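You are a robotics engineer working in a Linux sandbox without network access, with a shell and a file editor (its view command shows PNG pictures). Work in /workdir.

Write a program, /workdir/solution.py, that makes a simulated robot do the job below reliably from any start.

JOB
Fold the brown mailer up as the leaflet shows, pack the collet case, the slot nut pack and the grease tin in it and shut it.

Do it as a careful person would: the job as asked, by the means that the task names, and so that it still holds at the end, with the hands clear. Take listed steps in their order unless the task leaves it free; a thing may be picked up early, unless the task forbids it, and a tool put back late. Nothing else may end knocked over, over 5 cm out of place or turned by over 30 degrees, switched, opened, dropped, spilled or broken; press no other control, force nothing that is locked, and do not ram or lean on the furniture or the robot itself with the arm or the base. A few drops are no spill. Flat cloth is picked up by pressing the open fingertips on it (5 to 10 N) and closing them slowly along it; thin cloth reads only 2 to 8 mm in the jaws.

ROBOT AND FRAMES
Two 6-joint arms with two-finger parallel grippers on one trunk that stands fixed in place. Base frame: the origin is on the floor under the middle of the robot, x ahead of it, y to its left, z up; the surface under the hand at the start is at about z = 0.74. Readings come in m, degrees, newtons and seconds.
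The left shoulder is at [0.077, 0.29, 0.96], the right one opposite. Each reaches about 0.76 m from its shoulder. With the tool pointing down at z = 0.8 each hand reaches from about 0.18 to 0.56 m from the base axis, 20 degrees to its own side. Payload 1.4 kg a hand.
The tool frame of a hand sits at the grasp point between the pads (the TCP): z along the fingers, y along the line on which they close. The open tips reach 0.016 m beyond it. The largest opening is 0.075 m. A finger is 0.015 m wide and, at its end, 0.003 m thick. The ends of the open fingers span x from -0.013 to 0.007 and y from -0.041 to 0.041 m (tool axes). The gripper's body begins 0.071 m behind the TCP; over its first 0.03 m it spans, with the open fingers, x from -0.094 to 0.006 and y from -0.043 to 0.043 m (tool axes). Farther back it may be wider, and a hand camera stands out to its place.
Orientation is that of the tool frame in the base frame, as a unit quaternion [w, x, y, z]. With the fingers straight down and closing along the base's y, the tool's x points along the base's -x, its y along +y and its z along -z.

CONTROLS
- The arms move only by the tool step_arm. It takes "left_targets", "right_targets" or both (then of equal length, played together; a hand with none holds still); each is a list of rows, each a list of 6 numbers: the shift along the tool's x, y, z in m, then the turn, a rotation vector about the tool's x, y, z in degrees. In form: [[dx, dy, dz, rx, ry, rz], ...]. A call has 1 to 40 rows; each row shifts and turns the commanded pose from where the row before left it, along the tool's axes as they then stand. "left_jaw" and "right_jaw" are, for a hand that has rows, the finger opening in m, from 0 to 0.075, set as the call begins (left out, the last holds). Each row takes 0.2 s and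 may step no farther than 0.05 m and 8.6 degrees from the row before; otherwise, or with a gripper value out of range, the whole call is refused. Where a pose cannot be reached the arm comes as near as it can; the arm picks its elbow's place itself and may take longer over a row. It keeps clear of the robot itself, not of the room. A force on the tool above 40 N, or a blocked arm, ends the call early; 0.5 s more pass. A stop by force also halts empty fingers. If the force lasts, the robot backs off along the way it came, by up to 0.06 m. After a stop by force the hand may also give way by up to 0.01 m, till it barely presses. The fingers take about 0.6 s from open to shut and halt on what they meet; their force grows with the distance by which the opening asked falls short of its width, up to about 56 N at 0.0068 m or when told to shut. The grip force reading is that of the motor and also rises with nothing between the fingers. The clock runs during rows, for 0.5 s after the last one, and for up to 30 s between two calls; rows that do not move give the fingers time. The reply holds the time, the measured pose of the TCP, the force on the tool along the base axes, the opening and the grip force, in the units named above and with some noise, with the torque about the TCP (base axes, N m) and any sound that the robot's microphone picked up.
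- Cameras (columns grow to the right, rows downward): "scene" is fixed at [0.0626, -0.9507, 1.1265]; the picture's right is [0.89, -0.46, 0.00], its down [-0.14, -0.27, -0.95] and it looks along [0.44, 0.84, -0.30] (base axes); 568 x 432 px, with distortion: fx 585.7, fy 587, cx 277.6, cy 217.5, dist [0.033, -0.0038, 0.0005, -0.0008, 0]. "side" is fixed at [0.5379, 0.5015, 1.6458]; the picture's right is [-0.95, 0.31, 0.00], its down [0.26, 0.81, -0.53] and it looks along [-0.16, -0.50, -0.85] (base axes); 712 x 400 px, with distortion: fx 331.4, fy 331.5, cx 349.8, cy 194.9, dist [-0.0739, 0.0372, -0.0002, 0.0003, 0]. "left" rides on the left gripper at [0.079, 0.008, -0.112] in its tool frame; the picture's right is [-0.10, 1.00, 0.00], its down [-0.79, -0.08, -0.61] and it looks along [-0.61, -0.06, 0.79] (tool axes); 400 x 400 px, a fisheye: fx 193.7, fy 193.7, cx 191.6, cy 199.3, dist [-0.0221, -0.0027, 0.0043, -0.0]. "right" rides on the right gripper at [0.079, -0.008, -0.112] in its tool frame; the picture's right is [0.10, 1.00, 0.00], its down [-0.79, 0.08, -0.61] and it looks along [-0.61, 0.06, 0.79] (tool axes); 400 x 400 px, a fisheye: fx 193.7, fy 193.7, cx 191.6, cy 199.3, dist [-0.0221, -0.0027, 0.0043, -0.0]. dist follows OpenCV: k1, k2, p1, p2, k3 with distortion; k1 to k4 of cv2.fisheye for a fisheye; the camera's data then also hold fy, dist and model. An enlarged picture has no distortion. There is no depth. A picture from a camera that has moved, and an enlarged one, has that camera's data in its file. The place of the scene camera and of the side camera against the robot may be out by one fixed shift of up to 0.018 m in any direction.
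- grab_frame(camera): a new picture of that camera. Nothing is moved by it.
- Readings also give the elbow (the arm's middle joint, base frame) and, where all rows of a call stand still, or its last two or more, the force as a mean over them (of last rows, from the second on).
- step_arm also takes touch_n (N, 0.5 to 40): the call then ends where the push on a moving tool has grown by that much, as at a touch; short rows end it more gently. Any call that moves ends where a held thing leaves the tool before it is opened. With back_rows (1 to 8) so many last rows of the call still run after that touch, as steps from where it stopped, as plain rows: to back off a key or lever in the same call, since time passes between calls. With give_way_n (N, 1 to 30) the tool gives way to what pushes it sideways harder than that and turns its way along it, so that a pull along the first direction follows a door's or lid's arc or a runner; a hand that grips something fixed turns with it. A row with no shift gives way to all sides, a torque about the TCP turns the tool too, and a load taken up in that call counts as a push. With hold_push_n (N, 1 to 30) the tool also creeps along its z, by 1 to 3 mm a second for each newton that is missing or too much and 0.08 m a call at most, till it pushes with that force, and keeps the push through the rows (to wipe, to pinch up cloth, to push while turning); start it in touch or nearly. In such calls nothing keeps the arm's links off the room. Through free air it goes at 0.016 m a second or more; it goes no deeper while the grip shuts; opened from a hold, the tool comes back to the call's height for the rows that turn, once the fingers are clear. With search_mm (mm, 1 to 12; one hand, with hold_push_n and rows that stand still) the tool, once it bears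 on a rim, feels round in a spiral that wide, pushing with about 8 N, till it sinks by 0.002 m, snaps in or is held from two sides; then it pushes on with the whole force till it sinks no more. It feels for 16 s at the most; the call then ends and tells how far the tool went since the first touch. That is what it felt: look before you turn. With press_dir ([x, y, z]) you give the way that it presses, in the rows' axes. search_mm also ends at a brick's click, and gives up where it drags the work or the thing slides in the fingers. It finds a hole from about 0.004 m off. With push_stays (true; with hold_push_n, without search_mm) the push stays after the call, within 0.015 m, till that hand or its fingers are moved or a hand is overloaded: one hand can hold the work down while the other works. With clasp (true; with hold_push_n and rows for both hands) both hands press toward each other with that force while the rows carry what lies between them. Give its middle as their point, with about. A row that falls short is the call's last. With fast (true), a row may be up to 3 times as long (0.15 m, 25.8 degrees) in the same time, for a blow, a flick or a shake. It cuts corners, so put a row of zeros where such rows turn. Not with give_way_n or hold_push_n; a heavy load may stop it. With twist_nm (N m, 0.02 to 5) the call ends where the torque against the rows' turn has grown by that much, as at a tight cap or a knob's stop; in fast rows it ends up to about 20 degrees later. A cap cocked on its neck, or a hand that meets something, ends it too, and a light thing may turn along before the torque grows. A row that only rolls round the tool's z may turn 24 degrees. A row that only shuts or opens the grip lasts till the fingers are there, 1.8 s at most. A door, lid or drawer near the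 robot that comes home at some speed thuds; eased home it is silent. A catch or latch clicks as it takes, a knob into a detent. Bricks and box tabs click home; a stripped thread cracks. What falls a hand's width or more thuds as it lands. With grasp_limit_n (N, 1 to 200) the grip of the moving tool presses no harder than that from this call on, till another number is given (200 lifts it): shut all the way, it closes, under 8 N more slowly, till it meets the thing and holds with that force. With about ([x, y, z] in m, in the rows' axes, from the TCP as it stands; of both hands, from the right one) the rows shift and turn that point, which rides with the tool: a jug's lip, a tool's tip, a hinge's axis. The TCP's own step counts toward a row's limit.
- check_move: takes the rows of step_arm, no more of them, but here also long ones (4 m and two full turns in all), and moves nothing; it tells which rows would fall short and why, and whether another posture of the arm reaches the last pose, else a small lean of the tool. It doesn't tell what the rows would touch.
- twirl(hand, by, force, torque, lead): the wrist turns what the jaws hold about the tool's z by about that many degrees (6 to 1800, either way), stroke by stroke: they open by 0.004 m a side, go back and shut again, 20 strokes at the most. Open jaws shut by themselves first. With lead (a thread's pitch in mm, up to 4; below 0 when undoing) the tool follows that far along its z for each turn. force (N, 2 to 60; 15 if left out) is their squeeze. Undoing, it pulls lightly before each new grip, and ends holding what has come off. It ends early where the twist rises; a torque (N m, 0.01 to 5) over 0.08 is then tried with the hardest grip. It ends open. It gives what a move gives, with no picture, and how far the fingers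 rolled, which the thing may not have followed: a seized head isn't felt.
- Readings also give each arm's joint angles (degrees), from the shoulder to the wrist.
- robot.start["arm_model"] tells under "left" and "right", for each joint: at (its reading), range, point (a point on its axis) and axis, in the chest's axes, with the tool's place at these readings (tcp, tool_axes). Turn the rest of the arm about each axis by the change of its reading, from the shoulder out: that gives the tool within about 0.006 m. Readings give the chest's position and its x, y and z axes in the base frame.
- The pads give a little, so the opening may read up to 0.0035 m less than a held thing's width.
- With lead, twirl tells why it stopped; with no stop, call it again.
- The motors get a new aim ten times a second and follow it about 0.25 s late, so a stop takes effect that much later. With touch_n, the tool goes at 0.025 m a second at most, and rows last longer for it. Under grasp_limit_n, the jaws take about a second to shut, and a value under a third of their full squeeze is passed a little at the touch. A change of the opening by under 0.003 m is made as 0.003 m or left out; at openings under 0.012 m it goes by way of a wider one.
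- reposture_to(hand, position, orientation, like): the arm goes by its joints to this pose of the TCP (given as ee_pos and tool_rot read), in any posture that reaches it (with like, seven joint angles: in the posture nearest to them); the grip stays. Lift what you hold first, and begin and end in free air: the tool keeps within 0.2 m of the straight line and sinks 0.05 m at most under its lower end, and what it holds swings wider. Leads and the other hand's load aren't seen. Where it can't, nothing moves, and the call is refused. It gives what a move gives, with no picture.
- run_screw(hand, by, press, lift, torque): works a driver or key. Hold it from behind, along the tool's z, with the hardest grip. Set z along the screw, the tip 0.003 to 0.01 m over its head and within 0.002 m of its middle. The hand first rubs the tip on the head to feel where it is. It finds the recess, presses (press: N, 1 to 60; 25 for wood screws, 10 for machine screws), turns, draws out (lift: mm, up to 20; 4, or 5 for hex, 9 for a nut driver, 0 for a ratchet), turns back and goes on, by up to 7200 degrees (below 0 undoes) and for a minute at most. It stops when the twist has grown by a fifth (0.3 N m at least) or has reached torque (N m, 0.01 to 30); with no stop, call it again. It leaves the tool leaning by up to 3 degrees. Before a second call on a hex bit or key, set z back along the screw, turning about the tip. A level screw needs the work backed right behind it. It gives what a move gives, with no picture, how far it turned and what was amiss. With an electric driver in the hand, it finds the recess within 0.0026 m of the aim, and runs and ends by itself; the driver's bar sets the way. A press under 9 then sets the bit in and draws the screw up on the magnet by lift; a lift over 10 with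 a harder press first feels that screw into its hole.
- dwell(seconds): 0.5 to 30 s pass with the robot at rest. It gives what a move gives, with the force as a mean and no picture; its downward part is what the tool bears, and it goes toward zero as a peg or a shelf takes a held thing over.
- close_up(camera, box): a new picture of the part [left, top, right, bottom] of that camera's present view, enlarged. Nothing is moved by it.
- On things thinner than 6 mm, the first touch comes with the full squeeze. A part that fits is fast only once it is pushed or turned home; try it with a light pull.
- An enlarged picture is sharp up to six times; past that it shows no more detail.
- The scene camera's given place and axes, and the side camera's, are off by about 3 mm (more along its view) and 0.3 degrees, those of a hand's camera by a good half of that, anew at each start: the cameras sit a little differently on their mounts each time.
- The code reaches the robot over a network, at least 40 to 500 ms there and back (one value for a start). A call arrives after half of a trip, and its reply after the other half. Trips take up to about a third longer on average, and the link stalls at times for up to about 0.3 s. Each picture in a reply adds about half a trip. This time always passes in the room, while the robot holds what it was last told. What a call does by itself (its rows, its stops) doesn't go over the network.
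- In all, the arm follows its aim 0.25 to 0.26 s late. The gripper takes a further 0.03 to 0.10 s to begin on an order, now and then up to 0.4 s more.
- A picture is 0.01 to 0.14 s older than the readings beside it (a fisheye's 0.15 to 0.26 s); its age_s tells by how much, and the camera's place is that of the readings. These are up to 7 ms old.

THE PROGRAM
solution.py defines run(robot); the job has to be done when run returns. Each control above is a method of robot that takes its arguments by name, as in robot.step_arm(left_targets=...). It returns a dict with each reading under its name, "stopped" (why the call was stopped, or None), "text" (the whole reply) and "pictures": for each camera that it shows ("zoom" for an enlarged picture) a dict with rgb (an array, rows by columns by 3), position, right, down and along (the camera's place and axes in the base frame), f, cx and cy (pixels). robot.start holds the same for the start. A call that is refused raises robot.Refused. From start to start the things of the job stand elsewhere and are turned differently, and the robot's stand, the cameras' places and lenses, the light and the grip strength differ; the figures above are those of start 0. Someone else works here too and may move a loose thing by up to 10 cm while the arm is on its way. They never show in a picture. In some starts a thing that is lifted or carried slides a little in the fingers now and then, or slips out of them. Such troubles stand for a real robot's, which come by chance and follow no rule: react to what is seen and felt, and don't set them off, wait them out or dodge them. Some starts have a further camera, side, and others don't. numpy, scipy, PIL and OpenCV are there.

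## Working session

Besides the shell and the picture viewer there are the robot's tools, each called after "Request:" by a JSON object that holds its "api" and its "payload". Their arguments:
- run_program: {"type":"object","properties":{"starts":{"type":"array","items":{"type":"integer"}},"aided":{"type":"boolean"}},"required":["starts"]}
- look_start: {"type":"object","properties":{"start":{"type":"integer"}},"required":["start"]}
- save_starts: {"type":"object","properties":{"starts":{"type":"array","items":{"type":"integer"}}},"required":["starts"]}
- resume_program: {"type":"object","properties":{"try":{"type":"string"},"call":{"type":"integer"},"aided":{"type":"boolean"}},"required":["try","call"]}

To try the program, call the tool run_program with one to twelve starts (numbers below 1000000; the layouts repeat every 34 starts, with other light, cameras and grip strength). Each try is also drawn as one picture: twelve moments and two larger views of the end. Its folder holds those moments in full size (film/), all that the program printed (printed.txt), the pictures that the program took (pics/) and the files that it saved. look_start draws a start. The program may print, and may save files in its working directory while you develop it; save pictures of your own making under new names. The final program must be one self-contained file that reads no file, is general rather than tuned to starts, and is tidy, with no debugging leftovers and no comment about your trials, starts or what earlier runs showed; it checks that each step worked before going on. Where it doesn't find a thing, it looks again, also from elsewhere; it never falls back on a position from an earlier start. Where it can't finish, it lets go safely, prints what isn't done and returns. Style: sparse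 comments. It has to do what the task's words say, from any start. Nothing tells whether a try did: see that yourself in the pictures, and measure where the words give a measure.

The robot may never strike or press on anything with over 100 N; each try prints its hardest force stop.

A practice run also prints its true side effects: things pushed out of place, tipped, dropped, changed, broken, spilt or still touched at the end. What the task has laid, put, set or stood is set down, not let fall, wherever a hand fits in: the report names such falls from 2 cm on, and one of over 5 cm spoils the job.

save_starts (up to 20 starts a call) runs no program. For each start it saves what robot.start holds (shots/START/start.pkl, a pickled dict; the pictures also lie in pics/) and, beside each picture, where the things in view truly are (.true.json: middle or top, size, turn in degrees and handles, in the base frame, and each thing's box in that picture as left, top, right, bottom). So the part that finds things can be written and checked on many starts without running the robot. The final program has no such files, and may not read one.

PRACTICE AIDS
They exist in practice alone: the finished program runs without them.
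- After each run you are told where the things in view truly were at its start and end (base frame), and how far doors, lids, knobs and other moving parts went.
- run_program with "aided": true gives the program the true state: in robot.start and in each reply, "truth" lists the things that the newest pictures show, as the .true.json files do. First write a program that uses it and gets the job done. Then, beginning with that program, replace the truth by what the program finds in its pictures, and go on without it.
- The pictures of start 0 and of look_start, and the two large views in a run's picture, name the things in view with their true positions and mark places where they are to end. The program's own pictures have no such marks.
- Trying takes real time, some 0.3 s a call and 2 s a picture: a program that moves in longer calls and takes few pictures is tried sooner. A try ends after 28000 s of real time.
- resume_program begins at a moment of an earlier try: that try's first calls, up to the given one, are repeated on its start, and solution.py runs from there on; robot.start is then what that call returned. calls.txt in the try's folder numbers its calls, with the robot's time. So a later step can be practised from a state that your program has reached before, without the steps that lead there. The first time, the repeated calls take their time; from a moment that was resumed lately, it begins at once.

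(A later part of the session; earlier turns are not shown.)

Request:
{"api": "run_program", "payload": {"starts": [174,178,170,173,179,180,181,182,183,184,185,186], "aided": true}}

```text
start 174: the program ran to its end; ended at 1179 s after 556 calls; force stops 0; side effects: none; picture: runs/138_start174/film.png
truly, at the start (base frame, m): brown mailer middle [0.405, 0.03, 0.741], turned 28.0 degrees; collet case middle [0.373, -0.226, 0.75], turned 2.0 degrees; brown mailer inside top [0.403, 0.033, 0.743], turned 28.0 degrees; slot nut pack middle [0.225, -0.219, 0.751], turned 157.0 degrees; grease tin middle [0.267, 0.38, 0.749], turned -174.0 degrees; brown mailer left front ear middle [0.342, -0.093, 0.741], turned to -0.0 degrees (shut 90.0, open 0.0); brown mailer left inner wall middle [0.246, -0.054, 0.741], turned to 0.0 degrees (shut 90.0, open 0.0); brown mailer left wall top middle [0.272, -0.041, 0.741], turned to 0.0 degrees (shut 90.0, open 0.0); brown mailer lid middle [0.33, 0.17, 0.741], turned to -0.0 degrees (shut 90.0, open 0.0); brown mailer left outer wall middle [0.299, -0.027, 0.741], turned to -0.0 degrees (shut 90.0, open 0.0); brown mailer back wall middle [0.367, 0.101, 0.741], turned to -0.0 degrees (shut 90.0, open 0.0); brown mailer left lid wing middle [0.24, 0.124, 0.741], turned to 0.0 degrees (shut 90.0, open 0.0); brown mailer tuck flap middle [0.294, 0.237, 0.741], turned to -0.0 degrees (shut 90.0, open 0.0); brown mailer left back ear middle [0.267, 0.046, 0.741], turned to 0.0 degrees (shut 90.0, open 0.0); brown mailer right lid wing middle [0.419, 0.219, 0.741], turned to 0.0 degrees (shut 90.0, open 0.0); brown mailer front wall middle [0.442, -0.041, 0.741], turned to 0.0 degrees (shut 90.0, open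 0.0)
truly, at the end (base frame, m): brown mailer middle [0.407, 0.033, 0.741], turned -91.0 degrees; collet case middle [0.401, -0.019, 0.753], turned 1.0 degrees; brown mailer inside top [0.411, 0.033, 0.743], turned -91.0 degrees; slot nut pack middle [0.404, 0.079, 0.754], turned 177.0 degrees; grease tin middle [0.391, 0.037, 0.752], turned 87.0 degrees; brown mailer right wall top middle [0.405, -0.057, 0.796], turned to 72.4 degrees (shut 90.0, open 0.0); brown mailer left wall top middle [0.409, 0.123, 0.795], turned to 79.8 degrees (shut 90.0, open 0.0); brown mailer right outer wall middle [0.404, -0.061, 0.768], turned to 89.8 degrees (shut 90.0, open 0.0); brown mailer right back ear middle [0.434, -0.058, 0.766], turned to 89.5 degrees (shut 90.0, open 0.0); brown mailer right inner wall middle [0.405, -0.054, 0.771], turned to 106.5 degrees (shut 90.0, open 0.0); brown mailer left outer wall middle [0.409, 0.126, 0.768], turned to 89.6 degrees (shut 90.0, open 0.0); brown mailer left back ear middle [0.438, 0.122, 0.766], turned to 89.5 degrees (shut 90.0, open 0.0); brown mailer left lid wing middle [0.408, 0.115, 0.773], turned to 88.8 degrees (shut 90.0, open 0.0); brown mailer left inner wall middle [0.408, 0.119, 0.77], turned to 99.3 degrees (shut 90.0, open 0.0); brown mailer right front ear middle [0.374, -0.057, 0.767], turned to 89.5 degrees (shut 90.0, open 0.0); brown mailer left front ear middle [0.378, 0.123, 0.767], turned to 89.5 degrees (shut 90.0, open 0.0)
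truly, parts that move: brown mailer left front ear turns from 90 (shut) to 0 (open) degrees: -0 at the start, -3.9 to 144.7 on the way, 89.5 at the end; brown mailer left inner wall turns from 90 (shut) to 0 (open) degrees: 0 at the start, -0.3 to 113.2 on the way, 99.3 at the end; brown mailer left wall top turns from 90 (shut) to 0 (open) degrees: 0 at the start, -0.4 to 98.7 on the way, 79.8 at the end; brown mailer lid turns from 90 (shut) to 0 (open) degrees: -0 at the start, -1.4 to 91.1 on the way, 91.1 at the end; brown mailer left outer wall turns from 90 (shut) to 0 (open) degrees: -0 at the start, -2.2 to 90.7 on the way, 89.6 at the end; brown mailer back wall turns from 90 (shut) to 0 (open) degrees: -0 at the start, -0 to 91.5 on the way, 91.4 at the end; brown mailer left lid wing turns from 90 (shut) to 0 (open) degrees: 0 at the start, -6.5 to 93 on the way, 88.8 at the end; brown mailer tuck flap turns from 90 (shut) to 0 (open) degrees: -0 at the start, -0 to 124.5 on the way, 88.4 at the end
[553] off | 407,33 y-91.2 t0 
[556] seen [392.9  38.7 -90.2] err [-14.1   5.7   1.3] lid=91/84 outerR=90/87 topR=72/77 innerR=106/100
== saved z at call 556 t=1179

start 178: the program ran to its end; ended at 1552 s after 647 calls; force stops 2, the hardest at 40 N; side effects: mailer leaflet is still touched; picture: runs/138_start178/film.png
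truly, at the start (base frame, m): brown mailer middle [0.318, 0.165, 0.741], turned 171.0 degrees; collet case middle [0.482, 0.022, 0.75], turned -100.0 degrees; brown mailer inside top [0.318, 0.161, 0.743], turned 171.0 degrees; slot nut pack middle [0.361, -0.258, 0.751], turned 118.0 degrees; grease tin middle [0.405, 0.39, 0.749], turned -63.0 degrees; brown mailer lid middle [0.294, 0.007, 0.741], turned to -0.0 degrees (shut 90.0, open 0.0); brown mailer tuck flap middle [0.282, -0.067, 0.741], turned to -0.0 degrees (shut 90.0, open 0.0); brown mailer right lid wing middle [0.194, 0.022, 0.741], turned to 0.0 degrees (shut 90.0, open 0.0); brown mailer back wall middle [0.306, 0.085, 0.741], turned to -0.0 degrees (shut 90.0, open 0.0); brown mailer left lid wing middle [0.394, -0.009, 0.741], turned to 0.0 degrees (shut 90.0, open 0.0); brown mailer right back ear middle [0.194, 0.104, 0.741], turned to 0.0 degrees (shut 90.0, open 0.0); brown mailer left back ear middle [0.418, 0.069, 0.741], turned to 0.0 degrees (shut 90.0, open 0.0); brown mailer front wall middle [0.33, 0.244, 0.741], turned to 0.0 degrees (shut 90.0, open 0.0); brown mailer right front ear middle [0.218, 0.26, 0.741], turned to -0.0 degrees (shut 90.0, open 0.0); brown mailer right outer wall middle [0.2, 0.183, 0.741], turned to -0.0 degrees (shut 90.0, open 0.0); brown mailer left front ear middle [0.442, 0.226, 0.741], turned to -0.0 degrees (shut 90.0, open 0.0)
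truly, at the end (base frame, m): brown mailer middle [0.391, 0.042, 0.741], turned -87.0 degrees; collet case middle [0.388, -0.011, 0.753], turned -177.0 degrees; brown mailer inside top [0.395, 0.042, 0.743], turned -87.0 degrees; slot nut pack middle [0.381, 0.098, 0.754], turned 174.0 degrees; grease tin middle [0.379, 0.043, 0.752], turned -60.0 degrees; brown mailer right wall top middle [0.395, -0.048, 0.796], turned to 72.3 degrees (shut 90.0, open 0.0); brown mailer left wall top middle [0.387, 0.132, 0.795], turned to 83.8 degrees (shut 90.0, open 0.0); brown mailer left back ear middle [0.416, 0.133, 0.766], turned to 89.5 degrees (shut 90.0, open 0.0); brown mailer right back ear middle [0.425, -0.047, 0.766], turned to 89.5 degrees (shut 90.0, open 0.0); brown mailer left outer wall middle [0.386, 0.135, 0.768], turned to 89.5 degrees (shut 90.0, open 0.0); brown mailer right outer wall middle [0.395, -0.051, 0.768], turned to 89.8 degrees (shut 90.0, open 0.0); brown mailer right inner wall middle [0.395, -0.044, 0.771], turned to 106.5 degrees (shut 90.0, open 0.0); brown mailer left lid wing middle [0.387, 0.124, 0.773], turned to 88.8 degrees (shut 90.0, open 0.0); brown mailer right lid wing middle [0.395, -0.04, 0.773], turned to 88.8 degrees (shut 90.0, open 0.0); brown mailer left inner wall middle [0.387, 0.128, 0.769], turned to 95.4 degrees (shut 90.0, open 0.0); brown mailer right front ear middle [0.364, -0.05, 0.767], turned to 89.5 degrees (shut 90.0, open 0.0)
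truly, parts that move: brown mailer lid turns from 90 (shut) to 0 (open) degrees: -0 at the start, -1.2 to 91.1 on the way, 91.1 at the end; brown mailer tuck flap turns from 90 (shut) to 0 (open) degrees: -0 at the start, -0.1 to 131.5 on the way, 88.4 at the end; brown mailer right lid wing turns from 90 (shut) to 0 (open) degrees: 0 at the start, -0.1 to 93.4 on the way, 88.8 at the end; brown mailer back wall turns from 90 (shut) to 0 (open) degrees: -0 at the start, -0.1 to 91.5 on the way, 91.4 at the end; brown mailer left lid wing turns from 90 (shut) to 0 (open) degrees: 0 at the start, -8.3 to 89.7 on the way, 88.8 at the end; brown mailer right back ear turns from 90 (shut) to 0 (open) degrees: 0 at the start, -0.9 to 133.6 on the way, 89.5 at the end; brown mailer left back ear turns from 90 (shut) to 0 (open) degrees: 0 at the start, -3 to 134.5 on the way, 89.5 at the end; brown mailer front wall turns from 90 (shut) to 0 (open) degrees: 0 at the start, -0.1 to 139.2 on the way, 89.1 at the end
[644] off | 391,42 y-86.9 t0 
[647] seen [396.   39.6 -87.5] err [ 5.  -2.4 -0.3] lid=91/83 topL=84/80 innerL=95/100 topR=72/79 innerR=106/100
== saved z at call 647 t=1551

start 170: the program ran to its end; ended at 1002 s after 455 calls; force stops 0; side effects: none; picture: runs/138_start170/film.png
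truly, at the start (base frame, m): brown mailer middle [0.486, 0.077, 0.741], turned 42.0 degrees; collet case middle [0.41, -0.392, 0.75], turned -61.0 degrees; brown mailer inside top [0.484, 0.08, 0.743], turned 42.0 degrees; slot nut pack middle [0.381, -0.187, 0.751], turned 89.0 degrees; grease tin middle [0.581, 0.349, 0.749], turned -111.0 degrees; brown mailer left inner wall middle [0.354, -0.043, 0.741], turned to 0.0 degrees (shut 90.0, open 0.0); brown mailer left wall top middle [0.375, -0.024, 0.741], turned to 0.0 degrees (shut 90.0, open 0.0); brown mailer left outer wall middle [0.398, -0.004, 0.741], turned to -0.0 degrees (shut 90.0, open 0.0); brown mailer left front ear middle [0.456, -0.058, 0.741], turned to -0.0 degrees (shut 90.0, open 0.0); brown mailer left back ear middle [0.349, 0.059, 0.741], turned to 0.0 degrees (shut 90.0, open 0.0); brown mailer left lid wing middle [0.303, 0.128, 0.741], turned to 0.0 degrees (shut 90.0, open 0.0); brown mailer lid middle [0.379, 0.195, 0.741], turned to -0.0 degrees (shut 90.0, open 0.0); brown mailer tuck flap middle [0.328, 0.251, 0.741], turned to -0.0 degrees (shut 90.0, open 0.0); brown mailer back wall middle [0.432, 0.137, 0.741], turned to -0.0 degrees (shut 90.0, open 0.0); brown mailer front wall middle [0.54, 0.018, 0.741], turned to 0.0 degrees (shut 90.0, open 0.0); brown mailer right lid wing middle [0.453, 0.264, 0.741], turned to 0.0 degrees (shut 90.0, open 0.0)
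truly, at the end (base frame, m): brown mailer middle [0.388, 0.042, 0.741], turned -83.0 degrees; collet case middle [0.392, -0.008, 0.753], turned 7.0 degrees; brown mailer inside top [0.392, 0.043, 0.743], turned -83.0 degrees; slot nut pack middle [0.389, 0.086, 0.754], turned 5.0 degrees; grease tin middle [0.377, 0.043, 0.752], turned -108.0 degrees; brown mailer left wall top middle [0.377, 0.132, 0.795], turned to 79.7 degrees (shut 90.0, open 0.0); brown mailer right wall top middle [0.399, -0.047, 0.796], turned to 73.4 degrees (shut 90.0, open 0.0); brown mailer left back ear middle [0.407, 0.135, 0.766], turned to 89.5 degrees (shut 90.0, open 0.0); brown mailer left outer wall middle [0.377, 0.135, 0.768], turned to 89.6 degrees (shut 90.0, open 0.0); brown mailer right back ear middle [0.429, -0.044, 0.766], turned to 89.5 degrees (shut 90.0, open 0.0); brown mailer right outer wall middle [0.4, -0.051, 0.768], turned to 89.7 degrees (shut 90.0, open 0.0); brown mailer left lid wing middle [0.378, 0.124, 0.773], turned to 88.8 degrees (shut 90.0, open 0.0); brown mailer left inner wall middle [0.378, 0.128, 0.77], turned to 99.4 degrees (shut 90.0, open 0.0); brown mailer right inner wall middle [0.399, -0.044, 0.77], turned to 105.5 degrees (shut 90.0, open 0.0); brown mailer right lid wing middle [0.399, -0.04, 0.773], turned to 88.8 degrees (shut 90.0, open 0.0); brown mailer right front ear middle [0.369, -0.051, 0.767], turned to 89.5 degrees (shut 90.0, open 0.0)
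truly, parts that move: brown mailer left inner wall turns from 90 (shut) to 0 (open) degrees: 0 at the start, -0.1 to 101.2 on the way, 99.4 at the end; brown mailer left wall top turns from 90 (shut) to 0 (open) degrees: 0 at the start, -0.2 to 98.6 on the way, 79.7 at the end; brown mailer left outer wall turns from 90 (shut) to 0 (open) degrees: -0 at the start, -0.2 to 90.7 on the way, 89.6 at the end; brown mailer left front ear turns from 90 (shut) to 0 (open) degrees: -0 at the start, -5.4 to 141 on the way, 89.5 at the end; brown mailer left back ear turns from 90 (shut) to 0 (open) degrees: 0 at the start, -4.4 to 133.3 on the way, 89.5 at the end; brown mailer left lid wing turns from 90 (shut) to 0 (open) degrees: 0 at the start, -6.6 to 90.9 on the way, 88.8 at the end; brown mailer lid turns from 90 (shut) to 0 (open) degrees: -0 at the start, -1.9 to 91.1 on the way, 91.1 at the end; brown mailer tuck flap turns from 90 (shut) to 0 (open) degrees: -0 at the start, -0.1 to 124.5 on the way, 88.4 at the end
[452] off | 388,42 y-83.3 t0 
[455] seen [392.3  27.3 -85.3] err [  4.3 -14.7  -2.4] lid=91/84 topR=73/79 innerR=106/100
== saved z at call 455 t=1001

start 173: the program ran to its end; ended at 883 s after 429 calls; force stops 0; side effects: none; picture: runs/138_start173/film.png
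truly, at the start (base frame, m): brown mailer middle [0.487, -0.063, 0.741], turned -45.0 degrees; collet case middle [0.449, -0.235, 0.75], turned 55.0 degrees; brown mailer inside top [0.49, -0.06, 0.743], turned -45.0 degrees; slot nut pack middle [0.445, -0.448, 0.751], turned 28.0 degrees; grease tin middle [0.465, 0.199, 0.749], turned -141.0 degrees; brown mailer left inner wall middle [0.361, 0.063, 0.741], turned to 0.0 degrees (shut 90.0, open 0.0); brown mailer left wall top middle [0.381, 0.043, 0.741], turned to 0.0 degrees (shut 90.0, open 0.0); brown mailer left front ear middle [0.351, -0.039, 0.741], turned to -0.0 degrees (shut 90.0, open 0.0); brown mailer left outer wall middle [0.402, 0.022, 0.741], turned to -0.0 degrees (shut 90.0, open 0.0); brown mailer front wall middle [0.43, -0.12, 0.741], turned to 0.0 degrees (shut 90.0, open 0.0); brown mailer left back ear middle [0.463, 0.073, 0.741], turned to 0.0 degrees (shut 90.0, open 0.0); brown mailer right front ear middle [0.511, -0.2, 0.741], turned to -0.0 degrees (shut 90.0, open 0.0); brown mailer left lid wing middle [0.529, 0.122, 0.741], turned to 0.0 degrees (shut 90.0, open 0.0); brown mailer back wall middle [0.544, -0.006, 0.741], turned to -0.0 degrees (shut 90.0, open 0.0); brown mailer right outer wall middle [0.572, -0.148, 0.741], turned to -0.0 degrees (shut 90.0, open 0.0); brown mailer right wall top middle [0.593, -0.169, 0.741], turned to 0.0 degrees (shut 90.0, open 0.0)
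truly, at the end (base frame, m): brown mailer middle [0.397, 0.018, 0.741], turned -89.0 degrees; collet case middle [0.394, -0.033, 0.753], turned 3.0 degrees; brown mailer inside top [0.401, 0.018, 0.743], turned -89.0 degrees; slot nut pack middle [0.393, 0.064, 0.754], turned 1.0 degrees; grease tin middle [0.391, 0.01, 0.752], turned -143.0 degrees; brown mailer right wall top middle [0.399, -0.072, 0.796], turned to 72.8 degrees (shut 90.0, open 0.0); brown mailer left wall top middle [0.396, 0.108, 0.795], turned to 78.1 degrees (shut 90.0, open 0.0); brown mailer right back ear middle [0.429, -0.072, 0.766], turned to 89.5 degrees (shut 90.0, open 0.0); brown mailer left back ear middle [0.426, 0.108, 0.766], turned to 89.5 degrees (shut 90.0, open 0.0); brown mailer right outer wall middle [0.399, -0.076, 0.768], turned to 89.7 degrees (shut 90.0, open 0.0); brown mailer right inner wall middle [0.399, -0.069, 0.77], turned to 106.1 degrees (shut 90.0, open 0.0); brown mailer right lid wing middle [0.399, -0.065, 0.773], turned to 88.8 degrees (shut 90.0, open 0.0); brown mailer left outer wall middle [0.396, 0.111, 0.768], turned to 89.6 degrees (shut 90.0, open 0.0); brown mailer left lid wing middle [0.396, 0.1, 0.773], turned to 88.8 degrees (shut 90.0, open 0.0); brown mailer left inner wall middle [0.396, 0.104, 0.77], turned to 100.9 degrees (shut 90.0, open 0.0); brown mailer right front ear middle [0.368, -0.073, 0.767], turned to 89.5 degrees (shut 90.0, open 0.0)
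truly, parts that move: brown mailer left inner wall turns from 90 (shut) to 0 (open) degrees: 0 at the start, -0.1 to 103.4 on the way, 100.9 at the end; brown mailer left wall top turns from 90 (shut) to 0 (open) degrees: 0 at the start, -0.2 to 88.1 on the way, 78.1 at the end; brown mailer left front ear turns from 90 (shut) to 0 (open) degrees: -0 at the start, -5.6 to 140.9 on the way, 89.5 at the end; brown mailer left outer wall turns from 90 (shut) to 0 (open) degrees: -0 at the start, -0.2 to 90.5 on the way, 89.6 at the end; brown mailer front wall turns from 90 (shut) to 0 (open) degrees: 0 at the start, 0 to 139.5 on the way, 89.1 at the end; brown mailer left back ear turns from 90 (shut) to 0 (open) degrees: 0 at the start, -4.8 to 132.1 on the way, 89.5 at the end; brown mailer right front ear turns from 90 (shut) to 0 (open) degrees: -0 at the start, -9.9 to 146.3 on the way, 89.5 at the end; brown mailer left lid wing turns from 90 (shut) to 0 (open) degrees: 0 at the start, -6.4 to 90.7 on the way, 88.8 at the end
[426] off | 397,18 y-89.4 t0 
[429] seen [400.2  21.2 -88.4] err [3.2 3.2 0.7] lid=91/83 topR=73/81 innerR=106/99
== saved z at call 429 t=883

start 179: the program ran to its end; ended at 1072 s after 497 calls; force stops 0; side effects: none; picture: runs/138_start179/film.png
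truly, at the start (base frame, m): brown mailer middle [0.358, 0.008, 0.741], turned -91.0 degrees; collet case middle [0.331, -0.247, 0.75], turned 106.0 degrees; brown mailer inside top [0.362, 0.008, 0.743], turned -91.0 degrees; slot nut pack middle [0.457, -0.354, 0.751], turned -76.0 degrees; grease tin middle [0.347, 0.286, 0.749], turned -118.0 degrees; brown mailer front wall middle [0.278, 0.01, 0.741], turned to 0.0 degrees (shut 90.0, open 0.0); brown mailer left front ear middle [0.281, 0.123, 0.741], turned to -0.0 degrees (shut 90.0, open 0.0); brown mailer right inner wall middle [0.354, -0.171, 0.741], turned to 0.0 degrees (shut 90.0, open 0.0); brown mailer right front ear middle [0.276, -0.104, 0.741], turned to -0.0 degrees (shut 90.0, open 0.0); brown mailer right wall top middle [0.354, -0.142, 0.741], turned to 0.0 degrees (shut 90.0, open 0.0); brown mailer left outer wall middle [0.361, 0.128, 0.741], turned to -0.0 degrees (shut 90.0, open 0.0); brown mailer right outer wall middle [0.355, -0.112, 0.741], turned to -0.0 degrees (shut 90.0, open 0.0); brown mailer left wall top middle [0.361, 0.158, 0.741], turned to 0.0 degrees (shut 90.0, open 0.0); brown mailer left inner wall middle [0.362, 0.187, 0.741], turned to 0.0 degrees (shut 90.0, open 0.0); brown mailer right back ear middle [0.434, -0.107, 0.741], turned to 0.0 degrees (shut 90.0, open 0.0); brown mailer back wall middle [0.438, 0.006, 0.741], turned to -0.0 degrees (shut 90.0, open 0.0)
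truly, at the end (base frame, m): brown mailer middle [0.407, 0.023, 0.741], turned -89.0 degrees; collet case middle [0.407, -0.028, 0.753], turned -179.0 degrees; brown mailer inside top [0.411, 0.023, 0.743], turned -89.0 degrees; slot nut pack middle [0.404, 0.076, 0.754], turned -3.0 degrees; grease tin middle [0.399, 0.026, 0.752], turned -110.0 degrees; brown mailer right wall top middle [0.409, -0.067, 0.795], turned to 74.4 degrees (shut 90.0, open 0.0); brown mailer left wall top middle [0.405, 0.114, 0.795], turned to 78.8 degrees (shut 90.0, open 0.0); brown mailer right back ear middle [0.439, -0.066, 0.766], turned to 89.5 degrees (shut 90.0, open 0.0); brown mailer left back ear middle [0.435, 0.114, 0.766], turned to 89.5 degrees (shut 90.0, open 0.0); brown mailer right outer wall middle [0.409, -0.07, 0.768], turned to 89.7 degrees (shut 90.0, open 0.0); brown mailer right inner wall middle [0.409, -0.063, 0.77], turned to 104.6 degrees (shut 90.0, open 0.0); brown mailer right lid wing middle [0.409, -0.059, 0.773], turned to 88.8 degrees (shut 90.0, open 0.0); brown mailer left outer wall middle [0.405, 0.117, 0.768], turned to 89.6 degrees (shut 90.0, open 0.0); brown mailer left lid wing middle [0.405, 0.106, 0.773], turned to 88.8 degrees (shut 90.0, open 0.0); brown mailer left inner wall middle [0.405, 0.11, 0.77], turned to 100.3 degrees (shut 90.0, open 0.0); brown mailer right front ear middle [0.378, -0.067, 0.767], turned to 89.5 degrees (shut 90.0, open 0.0)
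truly, parts that move: brown mailer front wall turns from 90 (shut) to 0 (open) degrees: 0 at the start, 0 to 139.4 on the way, 89.1 at the end; brown mailer left front ear turns from 90 (shut) to 0 (open) degrees: -0 at the start, -6.2 to 145.1 on the way, 89.5 at the end; brown mailer right inner wall turns from 90 (shut) to 0 (open) degrees: 0 at the start, -0.1 to 111.9 on the way, 104.6 at the end; brown mailer right front ear turns from 90 (shut) to 0 (open) degrees: -0 at the start, -9.8 to 140.5 on the way, 89.5 at the end; brown mailer right wall top turns from 90 (shut) to 0 (open) degrees: 0 at the start, 0 to 80.4 on the way, 74.4 at the end; brown mailer left outer wall turns from 90 (shut) to 0 (open) degrees: -0 at the start, -0.7 to 90.7 on the way, 89.6 at the end; brown mailer right outer wall turns from 90 (shut) to 0 (open) degrees: -0 at the start, -0 to 90.7 on the way, 89.7 at the end; brown mailer left wall top turns from 90 (shut) to 0 (open) degrees: 0 at the start, -0.4 to 98.3 on the way, 78.8 at the end
[494] off | 407,23 y-88.8 t0 
[497] seen [400.2  21.8 -88.8] err [-6.8 -1.2 -0. ] lid=91/84 topR=74/81 innerR=105/99
== saved z at call 497 t=1072

start 180: the program ran to its end; ended at 1070 s after 484 calls; force stops 0; side effects: none; picture: runs/138_start180/film.png
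truly, at the start (base frame, m): brown mailer middle [0.462, 0.123, 0.741], turned 64.0 degrees; collet case middle [0.329, -0.218, 0.75], turned -178.0 degrees; brown mailer inside top [0.458, 0.125, 0.743], turned 64.0 degrees; slot nut pack middle [0.427, -0.278, 0.751], turned 33.0 degrees; grease tin middle [0.36, 0.404, 0.749], turned 18.0 degrees; brown mailer back wall middle [0.389, 0.158, 0.741], turned to -0.0 degrees (shut 90.0, open 0.0); brown mailer lid middle [0.318, 0.192, 0.741], turned to -0.0 degrees (shut 90.0, open 0.0); brown mailer left lid wing middle [0.273, 0.102, 0.741], turned to 0.0 degrees (shut 90.0, open 0.0); brown mailer right lid wing middle [0.361, 0.284, 0.741], turned to 0.0 degrees (shut 90.0, open 0.0); brown mailer left back ear middle [0.341, 0.055, 0.741], turned to 0.0 degrees (shut 90.0, open 0.0); brown mailer tuck flap middle [0.25, 0.225, 0.741], turned to -0.0 degrees (shut 90.0, open 0.0); brown mailer right back ear middle [0.44, 0.259, 0.741], turned to 0.0 degrees (shut 90.0, open 0.0); brown mailer left inner wall middle [0.384, -0.038, 0.741], turned to 0.0 degrees (shut 90.0, open 0.0); brown mailer left outer wall middle [0.409, 0.015, 0.741], turned to -0.0 degrees (shut 90.0, open 0.0); brown mailer right outer wall middle [0.514, 0.231, 0.741], turned to -0.0 degrees (shut 90.0, open 0.0); brown mailer left wall top middle [0.396, -0.012, 0.741], turned to 0.0 degrees (shut 90.0, open 0.0)
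truly, at the end (base frame, m): brown mailer middle [0.397, 0.028, 0.741], turned -89.0 degrees; collet case middle [0.398, -0.029, 0.753], turned -178.0 degrees; brown mailer inside top [0.401, 0.028, 0.743], turned -89.0 degrees; slot nut pack middle [0.396, 0.075, 0.754], turned -7.0 degrees; grease tin middle [0.39, 0.017, 0.752], turned 18.0 degrees; brown mailer right wall top middle [0.399, -0.063, 0.795], turned to 78.7 degrees (shut 90.0, open 0.0); brown mailer left wall top middle [0.395, 0.118, 0.795], turned to 82.0 degrees (shut 90.0, open 0.0); brown mailer right back ear middle [0.428, -0.062, 0.766], turned to 89.5 degrees (shut 90.0, open 0.0); brown mailer left back ear middle [0.425, 0.118, 0.766], turned to 89.5 degrees (shut 90.0, open 0.0); brown mailer right outer wall middle [0.399, -0.066, 0.768], turned to 89.6 degrees (shut 90.0, open 0.0); brown mailer right lid wing middle [0.399, -0.055, 0.773], turned to 88.8 degrees (shut 90.0, open 0.0); brown mailer right inner wall middle [0.398, -0.059, 0.77], turned to 100.4 degrees (shut 90.0, open 0.0); brown mailer left outer wall middle [0.395, 0.121, 0.768], turned to 89.5 degrees (shut 90.0, open 0.0); brown mailer left lid wing middle [0.395, 0.11, 0.773], turned to 88.8 degrees (shut 90.0, open 0.0); brown mailer left inner wall middle [0.395, 0.114, 0.769], turned to 97.2 degrees (shut 90.0, open 0.0); brown mailer right front ear middle [0.368, -0.063, 0.767], turned to 89.5 degrees (shut 90.0, open 0.0)
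truly, parts that move: brown mailer back wall turns from 90 (shut) to 0 (open) degrees: -0 at the start, -0.2 to 91.5 on the way, 91.3 at the end; brown mailer lid turns from 90 (shut) to 0 (open) degrees: -0 at the start, -1.6 to 91.2 on the way, 91.2 at the end; brown mailer left lid wing turns from 90 (shut) to 0 (open) degrees: 0 at the start, -6.1 to 90.7 on the way, 88.8 at the end; brown mailer right lid wing turns from 90 (shut) to 0 (open) degrees: 0 at the start, 0 to 90.3 on the way, 88.8 at the end; brown mailer left back ear turns from 90 (shut) to 0 (open) degrees: 0 at the start, -5 to 133.7 on the way, 89.5 at the end; brown mailer tuck flap turns from 90 (shut) to 0 (open) degrees: -0 at the start, -0 to 119.2 on the way, 88.3 at the end; brown mailer right back ear turns from 90 (shut) to 0 (open) degrees: 0 at the start, -1.2 to 136.6 on the way, 89.5 at the end; brown mailer left inner wall turns from 90 (shut) to 0 (open) degrees: 0 at the start, 0 to 98.9 on the way, 97.2 at the end
[481] off | 397,28 y-88.8 t0 
[484] seen [394.   30.5 -87.9] err [-3.   2.5  0.9] lid=91/83
== saved z at call 484 t=1069

start 181: the program ran to its end; ended at 1180 s after 502 calls; force stops 0; side effects: none; picture: runs/138_start181/film.png
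truly, at the start (base frame, m): brown mailer middle [0.483, -0.013, 0.741], turned 4.0 degrees; collet case middle [0.341, -0.343, 0.75], turned -128.0 degrees; brown mailer inside top [0.483, -0.009, 0.743], turned 4.0 degrees; slot nut pack middle [0.43, -0.34, 0.751], turned 120.0 degrees; grease tin middle [0.393, 0.303, 0.749], turned 60.0 degrees; brown mailer left front ear middle [0.375, -0.099, 0.741], turned to -0.0 degrees (shut 90.0, open 0.0); brown mailer left wall top middle [0.334, -0.022, 0.741], turned to -0.0 degrees (shut 90.0, open 0.0); brown mailer left outer wall middle [0.364, -0.02, 0.741], turned to -0.0 degrees (shut 90.0, open 0.0); brown mailer left inner wall middle [0.305, -0.024, 0.741], turned to -0.0 degrees (shut 90.0, open 0.0); brown mailer front wall middle [0.488, -0.093, 0.741], turned to 0.0 degrees (shut 90.0, open 0.0); brown mailer left back ear middle [0.365, 0.059, 0.741], turned to 0.0 degrees (shut 90.0, open 0.0); brown mailer right front ear middle [0.602, -0.084, 0.741], turned to -0.0 degrees (shut 90.0, open 0.0); brown mailer back wall middle [0.478, 0.068, 0.741], turned to -0.0 degrees (shut 90.0, open 0.0); brown mailer tuck flap middle [0.469, 0.222, 0.741], turned to -0.0 degrees (shut 90.0, open 0.0); door lever middle [0.706, 0.561, 1.021], turned to -0.0 degrees (shut 0.0, open 40.0); brown mailer right outer wall middle [0.603, -0.005, 0.741], turned to -0.0 degrees (shut 90.0, open 0.0)
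truly, at the end (base frame, m): brown mailer middle [0.398, 0.027, 0.741], turned -86.0 degrees; collet case middle [0.399, -0.025, 0.753], turned -178.0 degrees; brown mailer inside top [0.402, 0.027, 0.743], turned -86.0 degrees; slot nut pack middle [0.394, 0.083, 0.754], turned 175.0 degrees; grease tin middle [0.387, 0.028, 0.752], turned 65.0 degrees; brown mailer right wall top middle [0.405, -0.063, 0.795], turned to 74.4 degrees (shut 90.0, open 0.0); brown mailer left wall top middle [0.392, 0.117, 0.795], turned to 80.6 degrees (shut 90.0, open 0.0); brown mailer left back ear middle [0.422, 0.119, 0.766], turned to 89.5 degrees (shut 90.0, open 0.0); brown mailer right outer wall middle [0.405, -0.066, 0.768], turned to 89.7 degrees (shut 90.0, open 0.0); brown mailer left outer wall middle [0.392, 0.12, 0.768], turned to 89.5 degrees (shut 90.0, open 0.0); brown mailer right inner wall middle [0.404, -0.059, 0.77], turned to 104.6 degrees (shut 90.0, open 0.0); brown mailer left lid wing middle [0.393, 0.109, 0.773], turned to 88.8 degrees (shut 90.0, open 0.0); brown mailer left inner wall middle [0.392, 0.113, 0.77], turned to 98.6 degrees (shut 90.0, open 0.0); brown mailer right front ear middle [0.374, -0.065, 0.767], turned to 89.5 degrees (shut 90.0, open 0.0); brown mailer left front ear middle [0.361, 0.115, 0.767], turned to 89.5 degrees (shut 90.0, open 0.0); brown mailer lid middle [0.399, 0.027, 0.792], turned to 91.2 degrees (shut 90.0, open 0.0)
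truly, parts that move: brown mailer left front ear turns from 90 (shut) to 0 (open) degrees: -0 at the start, -5.3 to 137.9 on the way, 89.5 at the end; brown mailer left wall top turns from 90 (shut) to 0 (open) degrees: -0 at the start, -0 to 98.6 on the way, 80.6 at the end; brown mailer left outer wall turns from 90 (shut) to 0 (open) degrees: -0 at the start, -1.4 to 90.7 on the way, 89.5 at the end; brown mailer left inner wall turns from 90 (shut) to 0 (open) degrees: -0 at the start, -0 to 100.2 on the way, 98.6 at the end; brown mailer front wall turns from 90 (shut) to 0 (open) degrees: 0 at the start, -0.2 to 139.8 on the way, 89.1 at the end; brown mailer left back ear turns from 90 (shut) to 0 (open) degrees: 0 at the start, -4 to 135.1 on the way, 89.5 at the end; brown mailer right front ear turns from 90 (shut) to 0 (open) degrees: -0 at the start, -10.7 to 139 on the way, 89.5 at the end; brown mailer back wall turns from 90 (shut) to 0 (open) degrees: -0 at the start, -0 to 91.4 on the way, 91.3 at the end
[499] off | 398,27 y-86.3 t0 
[502] seen [403.8  24.3 -86.3] err [ 5.8 -2.7 -0.3] lid=91/82 topR=74/79 innerR=105/100
== saved z at call 502 t=1179

start 182: the program ran to its end; ended at 1007 s after 481 calls; force stops 0; side effects: none; picture: runs/138_start182/film.png
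truly, at the start (base frame, m): brown mailer middle [0.456, 0.07, 0.741], turned -55.0 degrees; collet case middle [0.56, -0.201, 0.75], turned 151.0 degrees; brown mailer inside top [0.459, 0.073, 0.743], turned -55.0 degrees; slot nut pack middle [0.517, -0.304, 0.751], turned -126.0 degrees; grease tin middle [0.515, 0.345, 0.749], turned -48.0 degrees; brown mailer right front ear middle [0.457, -0.068, 0.741], turned to -0.0 degrees (shut 90.0, open 0.0); brown mailer front wall middle [0.391, 0.024, 0.741], turned to 0.0 degrees (shut 90.0, open 0.0); brown mailer left front ear middle [0.326, 0.117, 0.741], turned to -0.0 degrees (shut 90.0, open 0.0); brown mailer left wall top middle [0.37, 0.193, 0.741], turned to 0.0 degrees (shut 90.0, open 0.0); brown mailer left outer wall middle [0.387, 0.168, 0.741], turned to -0.0 degrees (shut 90.0, open 0.0); brown mailer left inner wall middle [0.353, 0.217, 0.741], turned to 0.0 degrees (shut 90.0, open 0.0); brown mailer right outer wall middle [0.525, -0.028, 0.741], turned to -0.0 degrees (shut 90.0, open 0.0); brown mailer right wall top middle [0.543, -0.052, 0.741], turned to 0.0 degrees (shut 90.0, open 0.0); brown mailer left back ear middle [0.455, 0.209, 0.741], turned to 0.0 degrees (shut 90.0, open 0.0); brown mailer right inner wall middle [0.56, -0.076, 0.741], turned to 0.0 degrees (shut 90.0, open 0.0); brown mailer back wall middle [0.522, 0.117, 0.741], turned to -0.0 degrees (shut 90.0, open 0.0)
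truly, at the end (base frame, m): brown mailer middle [0.398, 0.035, 0.741], turned -90.0 degrees; collet case middle [0.395, -0.017, 0.753], turned -179.0 degrees; brown mailer inside top [0.402, 0.035, 0.743], turned -90.0 degrees; slot nut pack middle [0.396, 0.091, 0.754], turned 170.0 degrees; grease tin middle [0.388, 0.037, 0.752], turned -54.0 degrees; brown mailer left wall top middle [0.398, 0.125, 0.795], turned to 85.0 degrees (shut 90.0, open 0.0); brown mailer right wall top middle [0.398, -0.055, 0.796], turned to 72.7 degrees (shut 90.0, open 0.0); brown mailer left back ear middle [0.428, 0.125, 0.766], turned to 89.5 degrees (shut 90.0, open 0.0); brown mailer right back ear middle [0.428, -0.055, 0.766], turned to 89.5 degrees (shut 90.0, open 0.0); brown mailer left outer wall middle [0.398, 0.128, 0.768], turned to 89.5 degrees (shut 90.0, open 0.0); brown mailer right outer wall middle [0.398, -0.059, 0.768], turned to 89.8 degrees (shut 90.0, open 0.0); brown mailer left lid wing middle [0.398, 0.117, 0.773], turned to 88.8 degrees (shut 90.0, open 0.0); brown mailer right inner wall middle [0.398, -0.052, 0.77], turned to 106.2 degrees (shut 90.0, open 0.0); brown mailer left inner wall middle [0.398, 0.121, 0.769], turned to 94.2 degrees (shut 90.0, open 0.0); brown mailer right lid wing middle [0.398, -0.048, 0.773], turned to 88.8 degrees (shut 90.0, open 0.0); brown mailer left front ear middle [0.367, 0.125, 0.767], turned to 89.5 degrees (shut 90.0, open 0.0)
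truly, parts that move: brown mailer right front ear turns from 90 (shut) to 0 (open) degrees: -0 at the start, -10.5 to 144 on the way, 89.5 at the end; brown mailer front wall turns from 90 (shut) to 0 (open) degrees: 0 at the start, 0 to 139.8 on the way, 89.1 at the end; brown mailer left front ear turns from 90 (shut) to 0 (open) degrees: -0 at the start, -5.7 to 144.7 on the way, 89.5 at the end; brown mailer left wall top turns from 90 (shut) to 0 (open) degrees: 0 at the start, -0.1 to 98.7 on the way, 85 at the end; brown mailer left outer wall turns from 90 (shut) to 0 (open) degrees: -0 at the start, -0.6 to 90.7 on the way, 89.5 at the end; brown mailer left inner wall turns from 90 (shut) to 0 (open) degrees: 0 at the start, 0 to 108 on the way, 94.2 at the end; brown mailer right outer wall turns from 90 (shut) to 0 (open) degrees: -0 at the start, -0 to 90.5 on the way, 89.8 at the end; brown mailer right wall top turns from 90 (shut) to 0 (open) degrees: 0 at the start, -0.3 to 80.2 on the way, 72.7 at the end
[478] off | 398,35 y-90.0 t0 
[481] seen [394.7  34.  -90.1] err [-3.3 -1.  -0.1] lid=91/83 topL=85/78 innerL=94/100 topR=73/81 innerR=106/99
== saved z at call 481 t=1006

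start 183: the program ran to its end; ended at 1080 s after 502 calls; force stops 0; side effects: none; picture: runs/138_start183/film.png
truly, at the start (base frame, m): brown mailer middle [0.42, 0.181, 0.741], turned -179.0 degrees; collet case middle [0.329, -0.203, 0.75], turned 24.0 degrees; brown mailer inside top [0.42, 0.177, 0.743], turned -179.0 degrees; slot nut pack middle [0.561, -0.13, 0.751], turned 49.0 degrees; grease tin middle [0.273, 0.359, 0.749], turned -20.0 degrees; brown mailer right lid wing middle [0.321, 0.019, 0.741], turned to 0.0 degrees (shut 90.0, open 0.0); brown mailer tuck flap middle [0.424, -0.053, 0.741], turned to -0.0 degrees (shut 90.0, open 0.0); brown mailer lid middle [0.423, 0.022, 0.741], turned to -0.0 degrees (shut 90.0, open 0.0); brown mailer right back ear middle [0.308, 0.1, 0.741], turned to 0.0 degrees (shut 90.0, open 0.0); brown mailer right outer wall middle [0.3, 0.18, 0.741], turned to -0.0 degrees (shut 90.0, open 0.0); brown mailer right wall top middle [0.27, 0.179, 0.741], turned to 0.0 degrees (shut 90.0, open 0.0); brown mailer right inner wall middle [0.241, 0.179, 0.741], turned to 0.0 degrees (shut 90.0, open 0.0); brown mailer right front ear middle [0.306, 0.259, 0.741], turned to -0.0 degrees (shut 90.0, open 0.0); brown mailer back wall middle [0.421, 0.101, 0.741], turned to -0.0 degrees (shut 90.0, open 0.0); brown mailer left lid wing middle [0.524, 0.022, 0.741], turned to 0.0 degrees (shut 90.0, open 0.0); brown mailer front wall middle [0.419, 0.262, 0.741], turned to 0.0 degrees (shut 90.0, open 0.0)
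truly, at the end (base frame, m): brown mailer middle [0.402, 0.022, 0.741], turned -91.0 degrees; collet case middle [0.396, -0.029, 0.753], turned -3.0 degrees; brown mailer inside top [0.406, 0.021, 0.743], turned -91.0 degrees; slot nut pack middle [0.395, 0.066, 0.754], turned -6.0 degrees; grease tin middle [0.392, 0.024, 0.752], turned -98.0 degrees; brown mailer left wall top middle [0.405, 0.112, 0.795], turned to 81.1 degrees (shut 90.0, open 0.0); brown mailer right wall top middle [0.4, -0.069, 0.795], turned to 76.4 degrees (shut 90.0, open 0.0); brown mailer left back ear middle [0.434, 0.111, 0.766], turned to 89.5 degrees (shut 90.0, open 0.0); brown mailer left outer wall middle [0.405, 0.115, 0.768], turned to 89.5 degrees (shut 90.0, open 0.0); brown mailer left lid wing middle [0.404, 0.104, 0.773], turned to 88.8 degrees (shut 90.0, open 0.0); brown mailer left inner wall middle [0.404, 0.108, 0.77], turned to 98.0 degrees (shut 90.0, open 0.0); brown mailer right back ear middle [0.43, -0.069, 0.766], turned to 89.5 degrees (shut 90.0, open 0.0); brown mailer right outer wall middle [0.4, -0.072, 0.768], turned to 89.6 degrees (shut 90.0, open 0.0); brown mailer right lid wing middle [0.4, -0.061, 0.773], turned to 88.8 degrees (shut 90.0, open 0.0); brown mailer right inner wall middle [0.4, -0.065, 0.77], turned to 102.6 degrees (shut 90.0, open 0.0); brown mailer left front ear middle [0.374, 0.112, 0.767], turned to 89.5 degrees (shut 90.0, open 0.0)
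truly, parts that move: brown mailer right lid wing turns from 90 (shut) to 0 (open) degrees: 0 at the start, 0 to 91.8 on the way, 88.8 at the end; brown mailer tuck flap turns from 90 (shut) to 0 (open) degrees: -0 at the start, -0 to 124.2 on the way, 88.3 at the end; brown mailer lid turns from 90 (shut) to 0 (open) degrees: -0 at the start, -0.9 to 91.2 on the way, 91.2 at the end; brown mailer right back ear turns from 90 (shut) to 0 (open) degrees: 0 at the start, -1.2 to 136.2 on the way, 89.5 at the end; brown mailer right outer wall turns from 90 (shut) to 0 (open) degrees: -0 at the start, -0.1 to 90.5 on the way, 89.6 at the end; brown mailer right wall top turns from 90 (shut) to 0 (open) degrees: 0 at the start, -0.1 to 79.4 on the way, 76.4 at the end; brown mailer right inner wall turns from 90 (shut) to 0 (open) degrees: 0 at the start, 0 to 110.7 on the way, 102.6 at the end; brown mailer right front ear turns from 90 (shut) to 0 (open) degrees: -0 at the start, -9.8 to 139.9 on the way, 89.5 at the end
[499] off | 402,22 y-91.5 t0 
[502] seen [399.5  33.3 -89.1] err [-2.5 11.3  2.4] lid=91/83 topR=76/80 innerR=103/99
== saved z at call 502 t=1079

start 184: the program ran to its end; ended at 888 s after 449 calls; force stops 0; side effects: none; picture: runs/138_start184/film.png
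truly, at the start (base frame, m): brown mailer middle [0.471, 0.086, 0.741], turned -106.0 degrees; collet case middle [0.407, -0.242, 0.75], turned 123.0 degrees; brown mailer inside top [0.474, 0.085, 0.743], turned -106.0 degrees; slot nut pack middle [0.565, -0.134, 0.751], turned -53.0 degrees; grease tin middle [0.515, 0.403, 0.749], turned 63.0 degrees; brown mailer front wall middle [0.393, 0.108, 0.741], turned to 0.0 degrees (shut 90.0, open 0.0); brown mailer left front ear middle [0.426, 0.217, 0.741], turned to -0.0 degrees (shut 90.0, open 0.0); brown mailer right front ear middle [0.363, -0.002, 0.741], turned to -0.0 degrees (shut 90.0, open 0.0); brown mailer left outer wall middle [0.504, 0.201, 0.741], turned to -0.0 degrees (shut 90.0, open 0.0); brown mailer right outer wall middle [0.438, -0.03, 0.741], turned to -0.0 degrees (shut 90.0, open 0.0); brown mailer right inner wall middle [0.421, -0.087, 0.741], turned to 0.0 degrees (shut 90.0, open 0.0); brown mailer right wall top middle [0.429, -0.058, 0.741], turned to 0.0 degrees (shut 90.0, open 0.0); brown mailer left wall top middle [0.512, 0.23, 0.741], turned to 0.0 degrees (shut 90.0, open 0.0); brown mailer left inner wall middle [0.52, 0.258, 0.741], turned to 0.0 degrees (shut 90.0, open 0.0); brown mailer back wall middle [0.548, 0.064, 0.741], turned to -0.0 degrees (shut 90.0, open 0.0); brown mailer left back ear middle [0.578, 0.173, 0.741], turned to 0.0 degrees (shut 90.0, open 0.0)
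truly, at the end (base frame, m): brown mailer middle [0.398, 0.029, 0.741], turned -92.0 degrees; collet case middle [0.393, -0.023, 0.753], turned 175.0 degrees; brown mailer inside top [0.402, 0.029, 0.743], turned -92.0 degrees; slot nut pack middle [0.4, 0.084, 0.754], turned -6.0 degrees; grease tin middle [0.387, 0.035, 0.752], turned 60.0 degrees; brown mailer left wall top middle [0.401, 0.119, 0.795], turned to 80.8 degrees (shut 90.0, open 0.0); brown mailer right wall top middle [0.395, -0.061, 0.796], turned to 73.8 degrees (shut 90.0, open 0.0); brown mailer left back ear middle [0.431, 0.118, 0.766], turned to 89.5 degrees (shut 90.0, open 0.0); brown mailer right back ear middle [0.425, -0.062, 0.766], turned to 89.5 degrees (shut 90.0, open 0.0); brown mailer left outer wall middle [0.401, 0.122, 0.768], turned to 89.5 degrees (shut 90.0, open 0.0); brown mailer right outer wall middle [0.395, -0.064, 0.768], turned to 89.7 degrees (shut 90.0, open 0.0); brown mailer left lid wing middle [0.401, 0.111, 0.773], turned to 88.8 degrees (shut 90.0, open 0.0); brown mailer left inner wall middle [0.401, 0.115, 0.77], turned to 98.4 degrees (shut 90.0, open 0.0); brown mailer right inner wall middle [0.395, -0.057, 0.77], turned to 105.1 degrees (shut 90.0, open 0.0); brown mailer right lid wing middle [0.395, -0.053, 0.773], turned to 88.8 degrees (shut 90.0, open 0.0); brown mailer left front ear middle [0.37, 0.12, 0.767], turned to 89.5 degrees (shut 90.0, open 0.0)
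truly, parts that move: brown mailer front wall turns from 90 (shut) to 0 (open) degrees: 0 at the start, 0 to 139.1 on the way, 89.1 at the end; brown mailer left front ear turns from 90 (shut) to 0 (open) degrees: -0 at the start, -4.8 to 144.7 on the way, 89.5 at the end; brown mailer right front ear turns from 90 (shut) to 0 (open) degrees: -0 at the start, -9.2 to 144.5 on the way, 89.5 at the end; brown mailer left outer wall turns from 90 (shut) to 0 (open) degrees: -0 at the start, -0.8 to 90.7 on the way, 89.5 at the end; brown mailer right outer wall turns from 90 (shut) to 0 (open) degrees: -0 at the start, -0 to 90.5 on the way, 89.7 at the end; brown mailer right inner wall turns from 90 (shut) to 0 (open) degrees: 0 at the start, -0.2 to 110.2 on the way, 105.1 at the end; brown mailer right wall top turns from 90 (shut) to 0 (open) degrees: 0 at the start, -0.3 to 80.1 on the way, 73.8 at the end; brown mailer left wall top turns from 90 (shut) to 0 (open) degrees: 0 at the start, -0.3 to 98.5 on the way, 80.8 at the end
[446] off | 398,29 y-91.8 t0 
[449] seen [393.8  36.1 -90.7] err [-4.2  7.1  1.2] lid=91/83 topR=74/81 innerR=105/99
== saved z at call 449 t=888

start 185: the program ran to its end; ended at 870 s after 425 calls; force stops 0; side effects: none; picture: runs/138_start185/film.png
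truly, at the start (base frame, m): brown mailer middle [0.421, -0.093, 0.741], turned 23.0 degrees; collet case middle [0.416, -0.319, 0.75], turned 101.0 degrees; brown mailer inside top [0.419, -0.089, 0.743], turned 23.0 degrees; slot nut pack middle [0.337, -0.385, 0.751], turned 91.0 degrees; grease tin middle [0.332, 0.259, 0.749], turned 2.0 degrees; brown mailer left lid wing middle [0.265, 0.016, 0.741], turned to 0.0 degrees (shut 90.0, open 0.0); brown mailer left front ear middle [0.347, -0.21, 0.741], turned to -0.0 degrees (shut 90.0, open 0.0); brown mailer lid middle [0.359, 0.054, 0.741], turned to -0.0 degrees (shut 90.0, open 0.0); brown mailer left back ear middle [0.286, -0.064, 0.741], turned to 0.0 degrees (shut 90.0, open 0.0); brown mailer left wall top middle [0.283, -0.151, 0.741], turned to -0.0 degrees (shut 90.0, open 0.0); brown mailer left inner wall middle [0.256, -0.162, 0.741], turned to -0.0 degrees (shut 90.0, open 0.0); brown mailer tuck flap middle [0.33, 0.123, 0.741], turned to -0.0 degrees (shut 90.0, open 0.0); brown mailer left outer wall middle [0.31, -0.139, 0.741], turned to -0.0 degrees (shut 90.0, open 0.0); brown mailer back wall middle [0.39, -0.019, 0.741], turned to -0.0 degrees (shut 90.0, open 0.0); brown mailer front wall middle [0.452, -0.167, 0.741], turned to 0.0 degrees (shut 90.0, open 0.0); brown mailer right lid wing middle [0.452, 0.094, 0.741], turned to 0.0 degrees (shut 90.0, open 0.0)
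truly, at the end (base frame, m): brown mailer middle [0.403, 0.039, 0.741], turned -88.0 degrees; collet case middle [0.405, -0.009, 0.753], turned -179.0 degrees; slot nut pack middle [0.399, 0.097, 0.754], turned 175.0 degrees; grease tin middle [0.391, 0.045, 0.752], turned 12.0 degrees; brown mailer right wall top middle [0.407, -0.051, 0.796], turned to 73.3 degrees (shut 90.0, open 0.0); brown mailer left wall top middle [0.4, 0.129, 0.795], turned to 80.4 degrees (shut 90.0, open 0.0); brown mailer right outer wall middle [0.407, -0.054, 0.768], turned to 89.7 degrees (shut 90.0, open 0.0); brown mailer left back ear middle [0.429, 0.13, 0.766], turned to 89.5 degrees (shut 90.0, open 0.0); brown mailer right inner wall middle [0.407, -0.048, 0.77], turned to 105.6 degrees (shut 90.0, open 0.0); brown mailer left outer wall middle [0.399, 0.132, 0.768], turned to 89.5 degrees (shut 90.0, open 0.0); brown mailer left lid wing middle [0.4, 0.121, 0.773], turned to 88.8 degrees (shut 90.0, open 0.0); brown mailer left inner wall middle [0.4, 0.125, 0.77], turned to 98.7 degrees (shut 90.0, open 0.0); brown mailer right front ear middle [0.376, -0.052, 0.767], turned to 89.5 degrees (shut 90.0, open 0.0); brown mailer left front ear middle [0.369, 0.128, 0.767], turned to 89.5 degrees (shut 90.0, open 0.0); brown mailer lid middle [0.403, 0.039, 0.792], turned to 91.1 degrees (shut 90.0, open 0.0); brown mailer back wall middle [0.456, 0.041, 0.768], turned to 91.4 degrees (shut 90.0, open 0.0)
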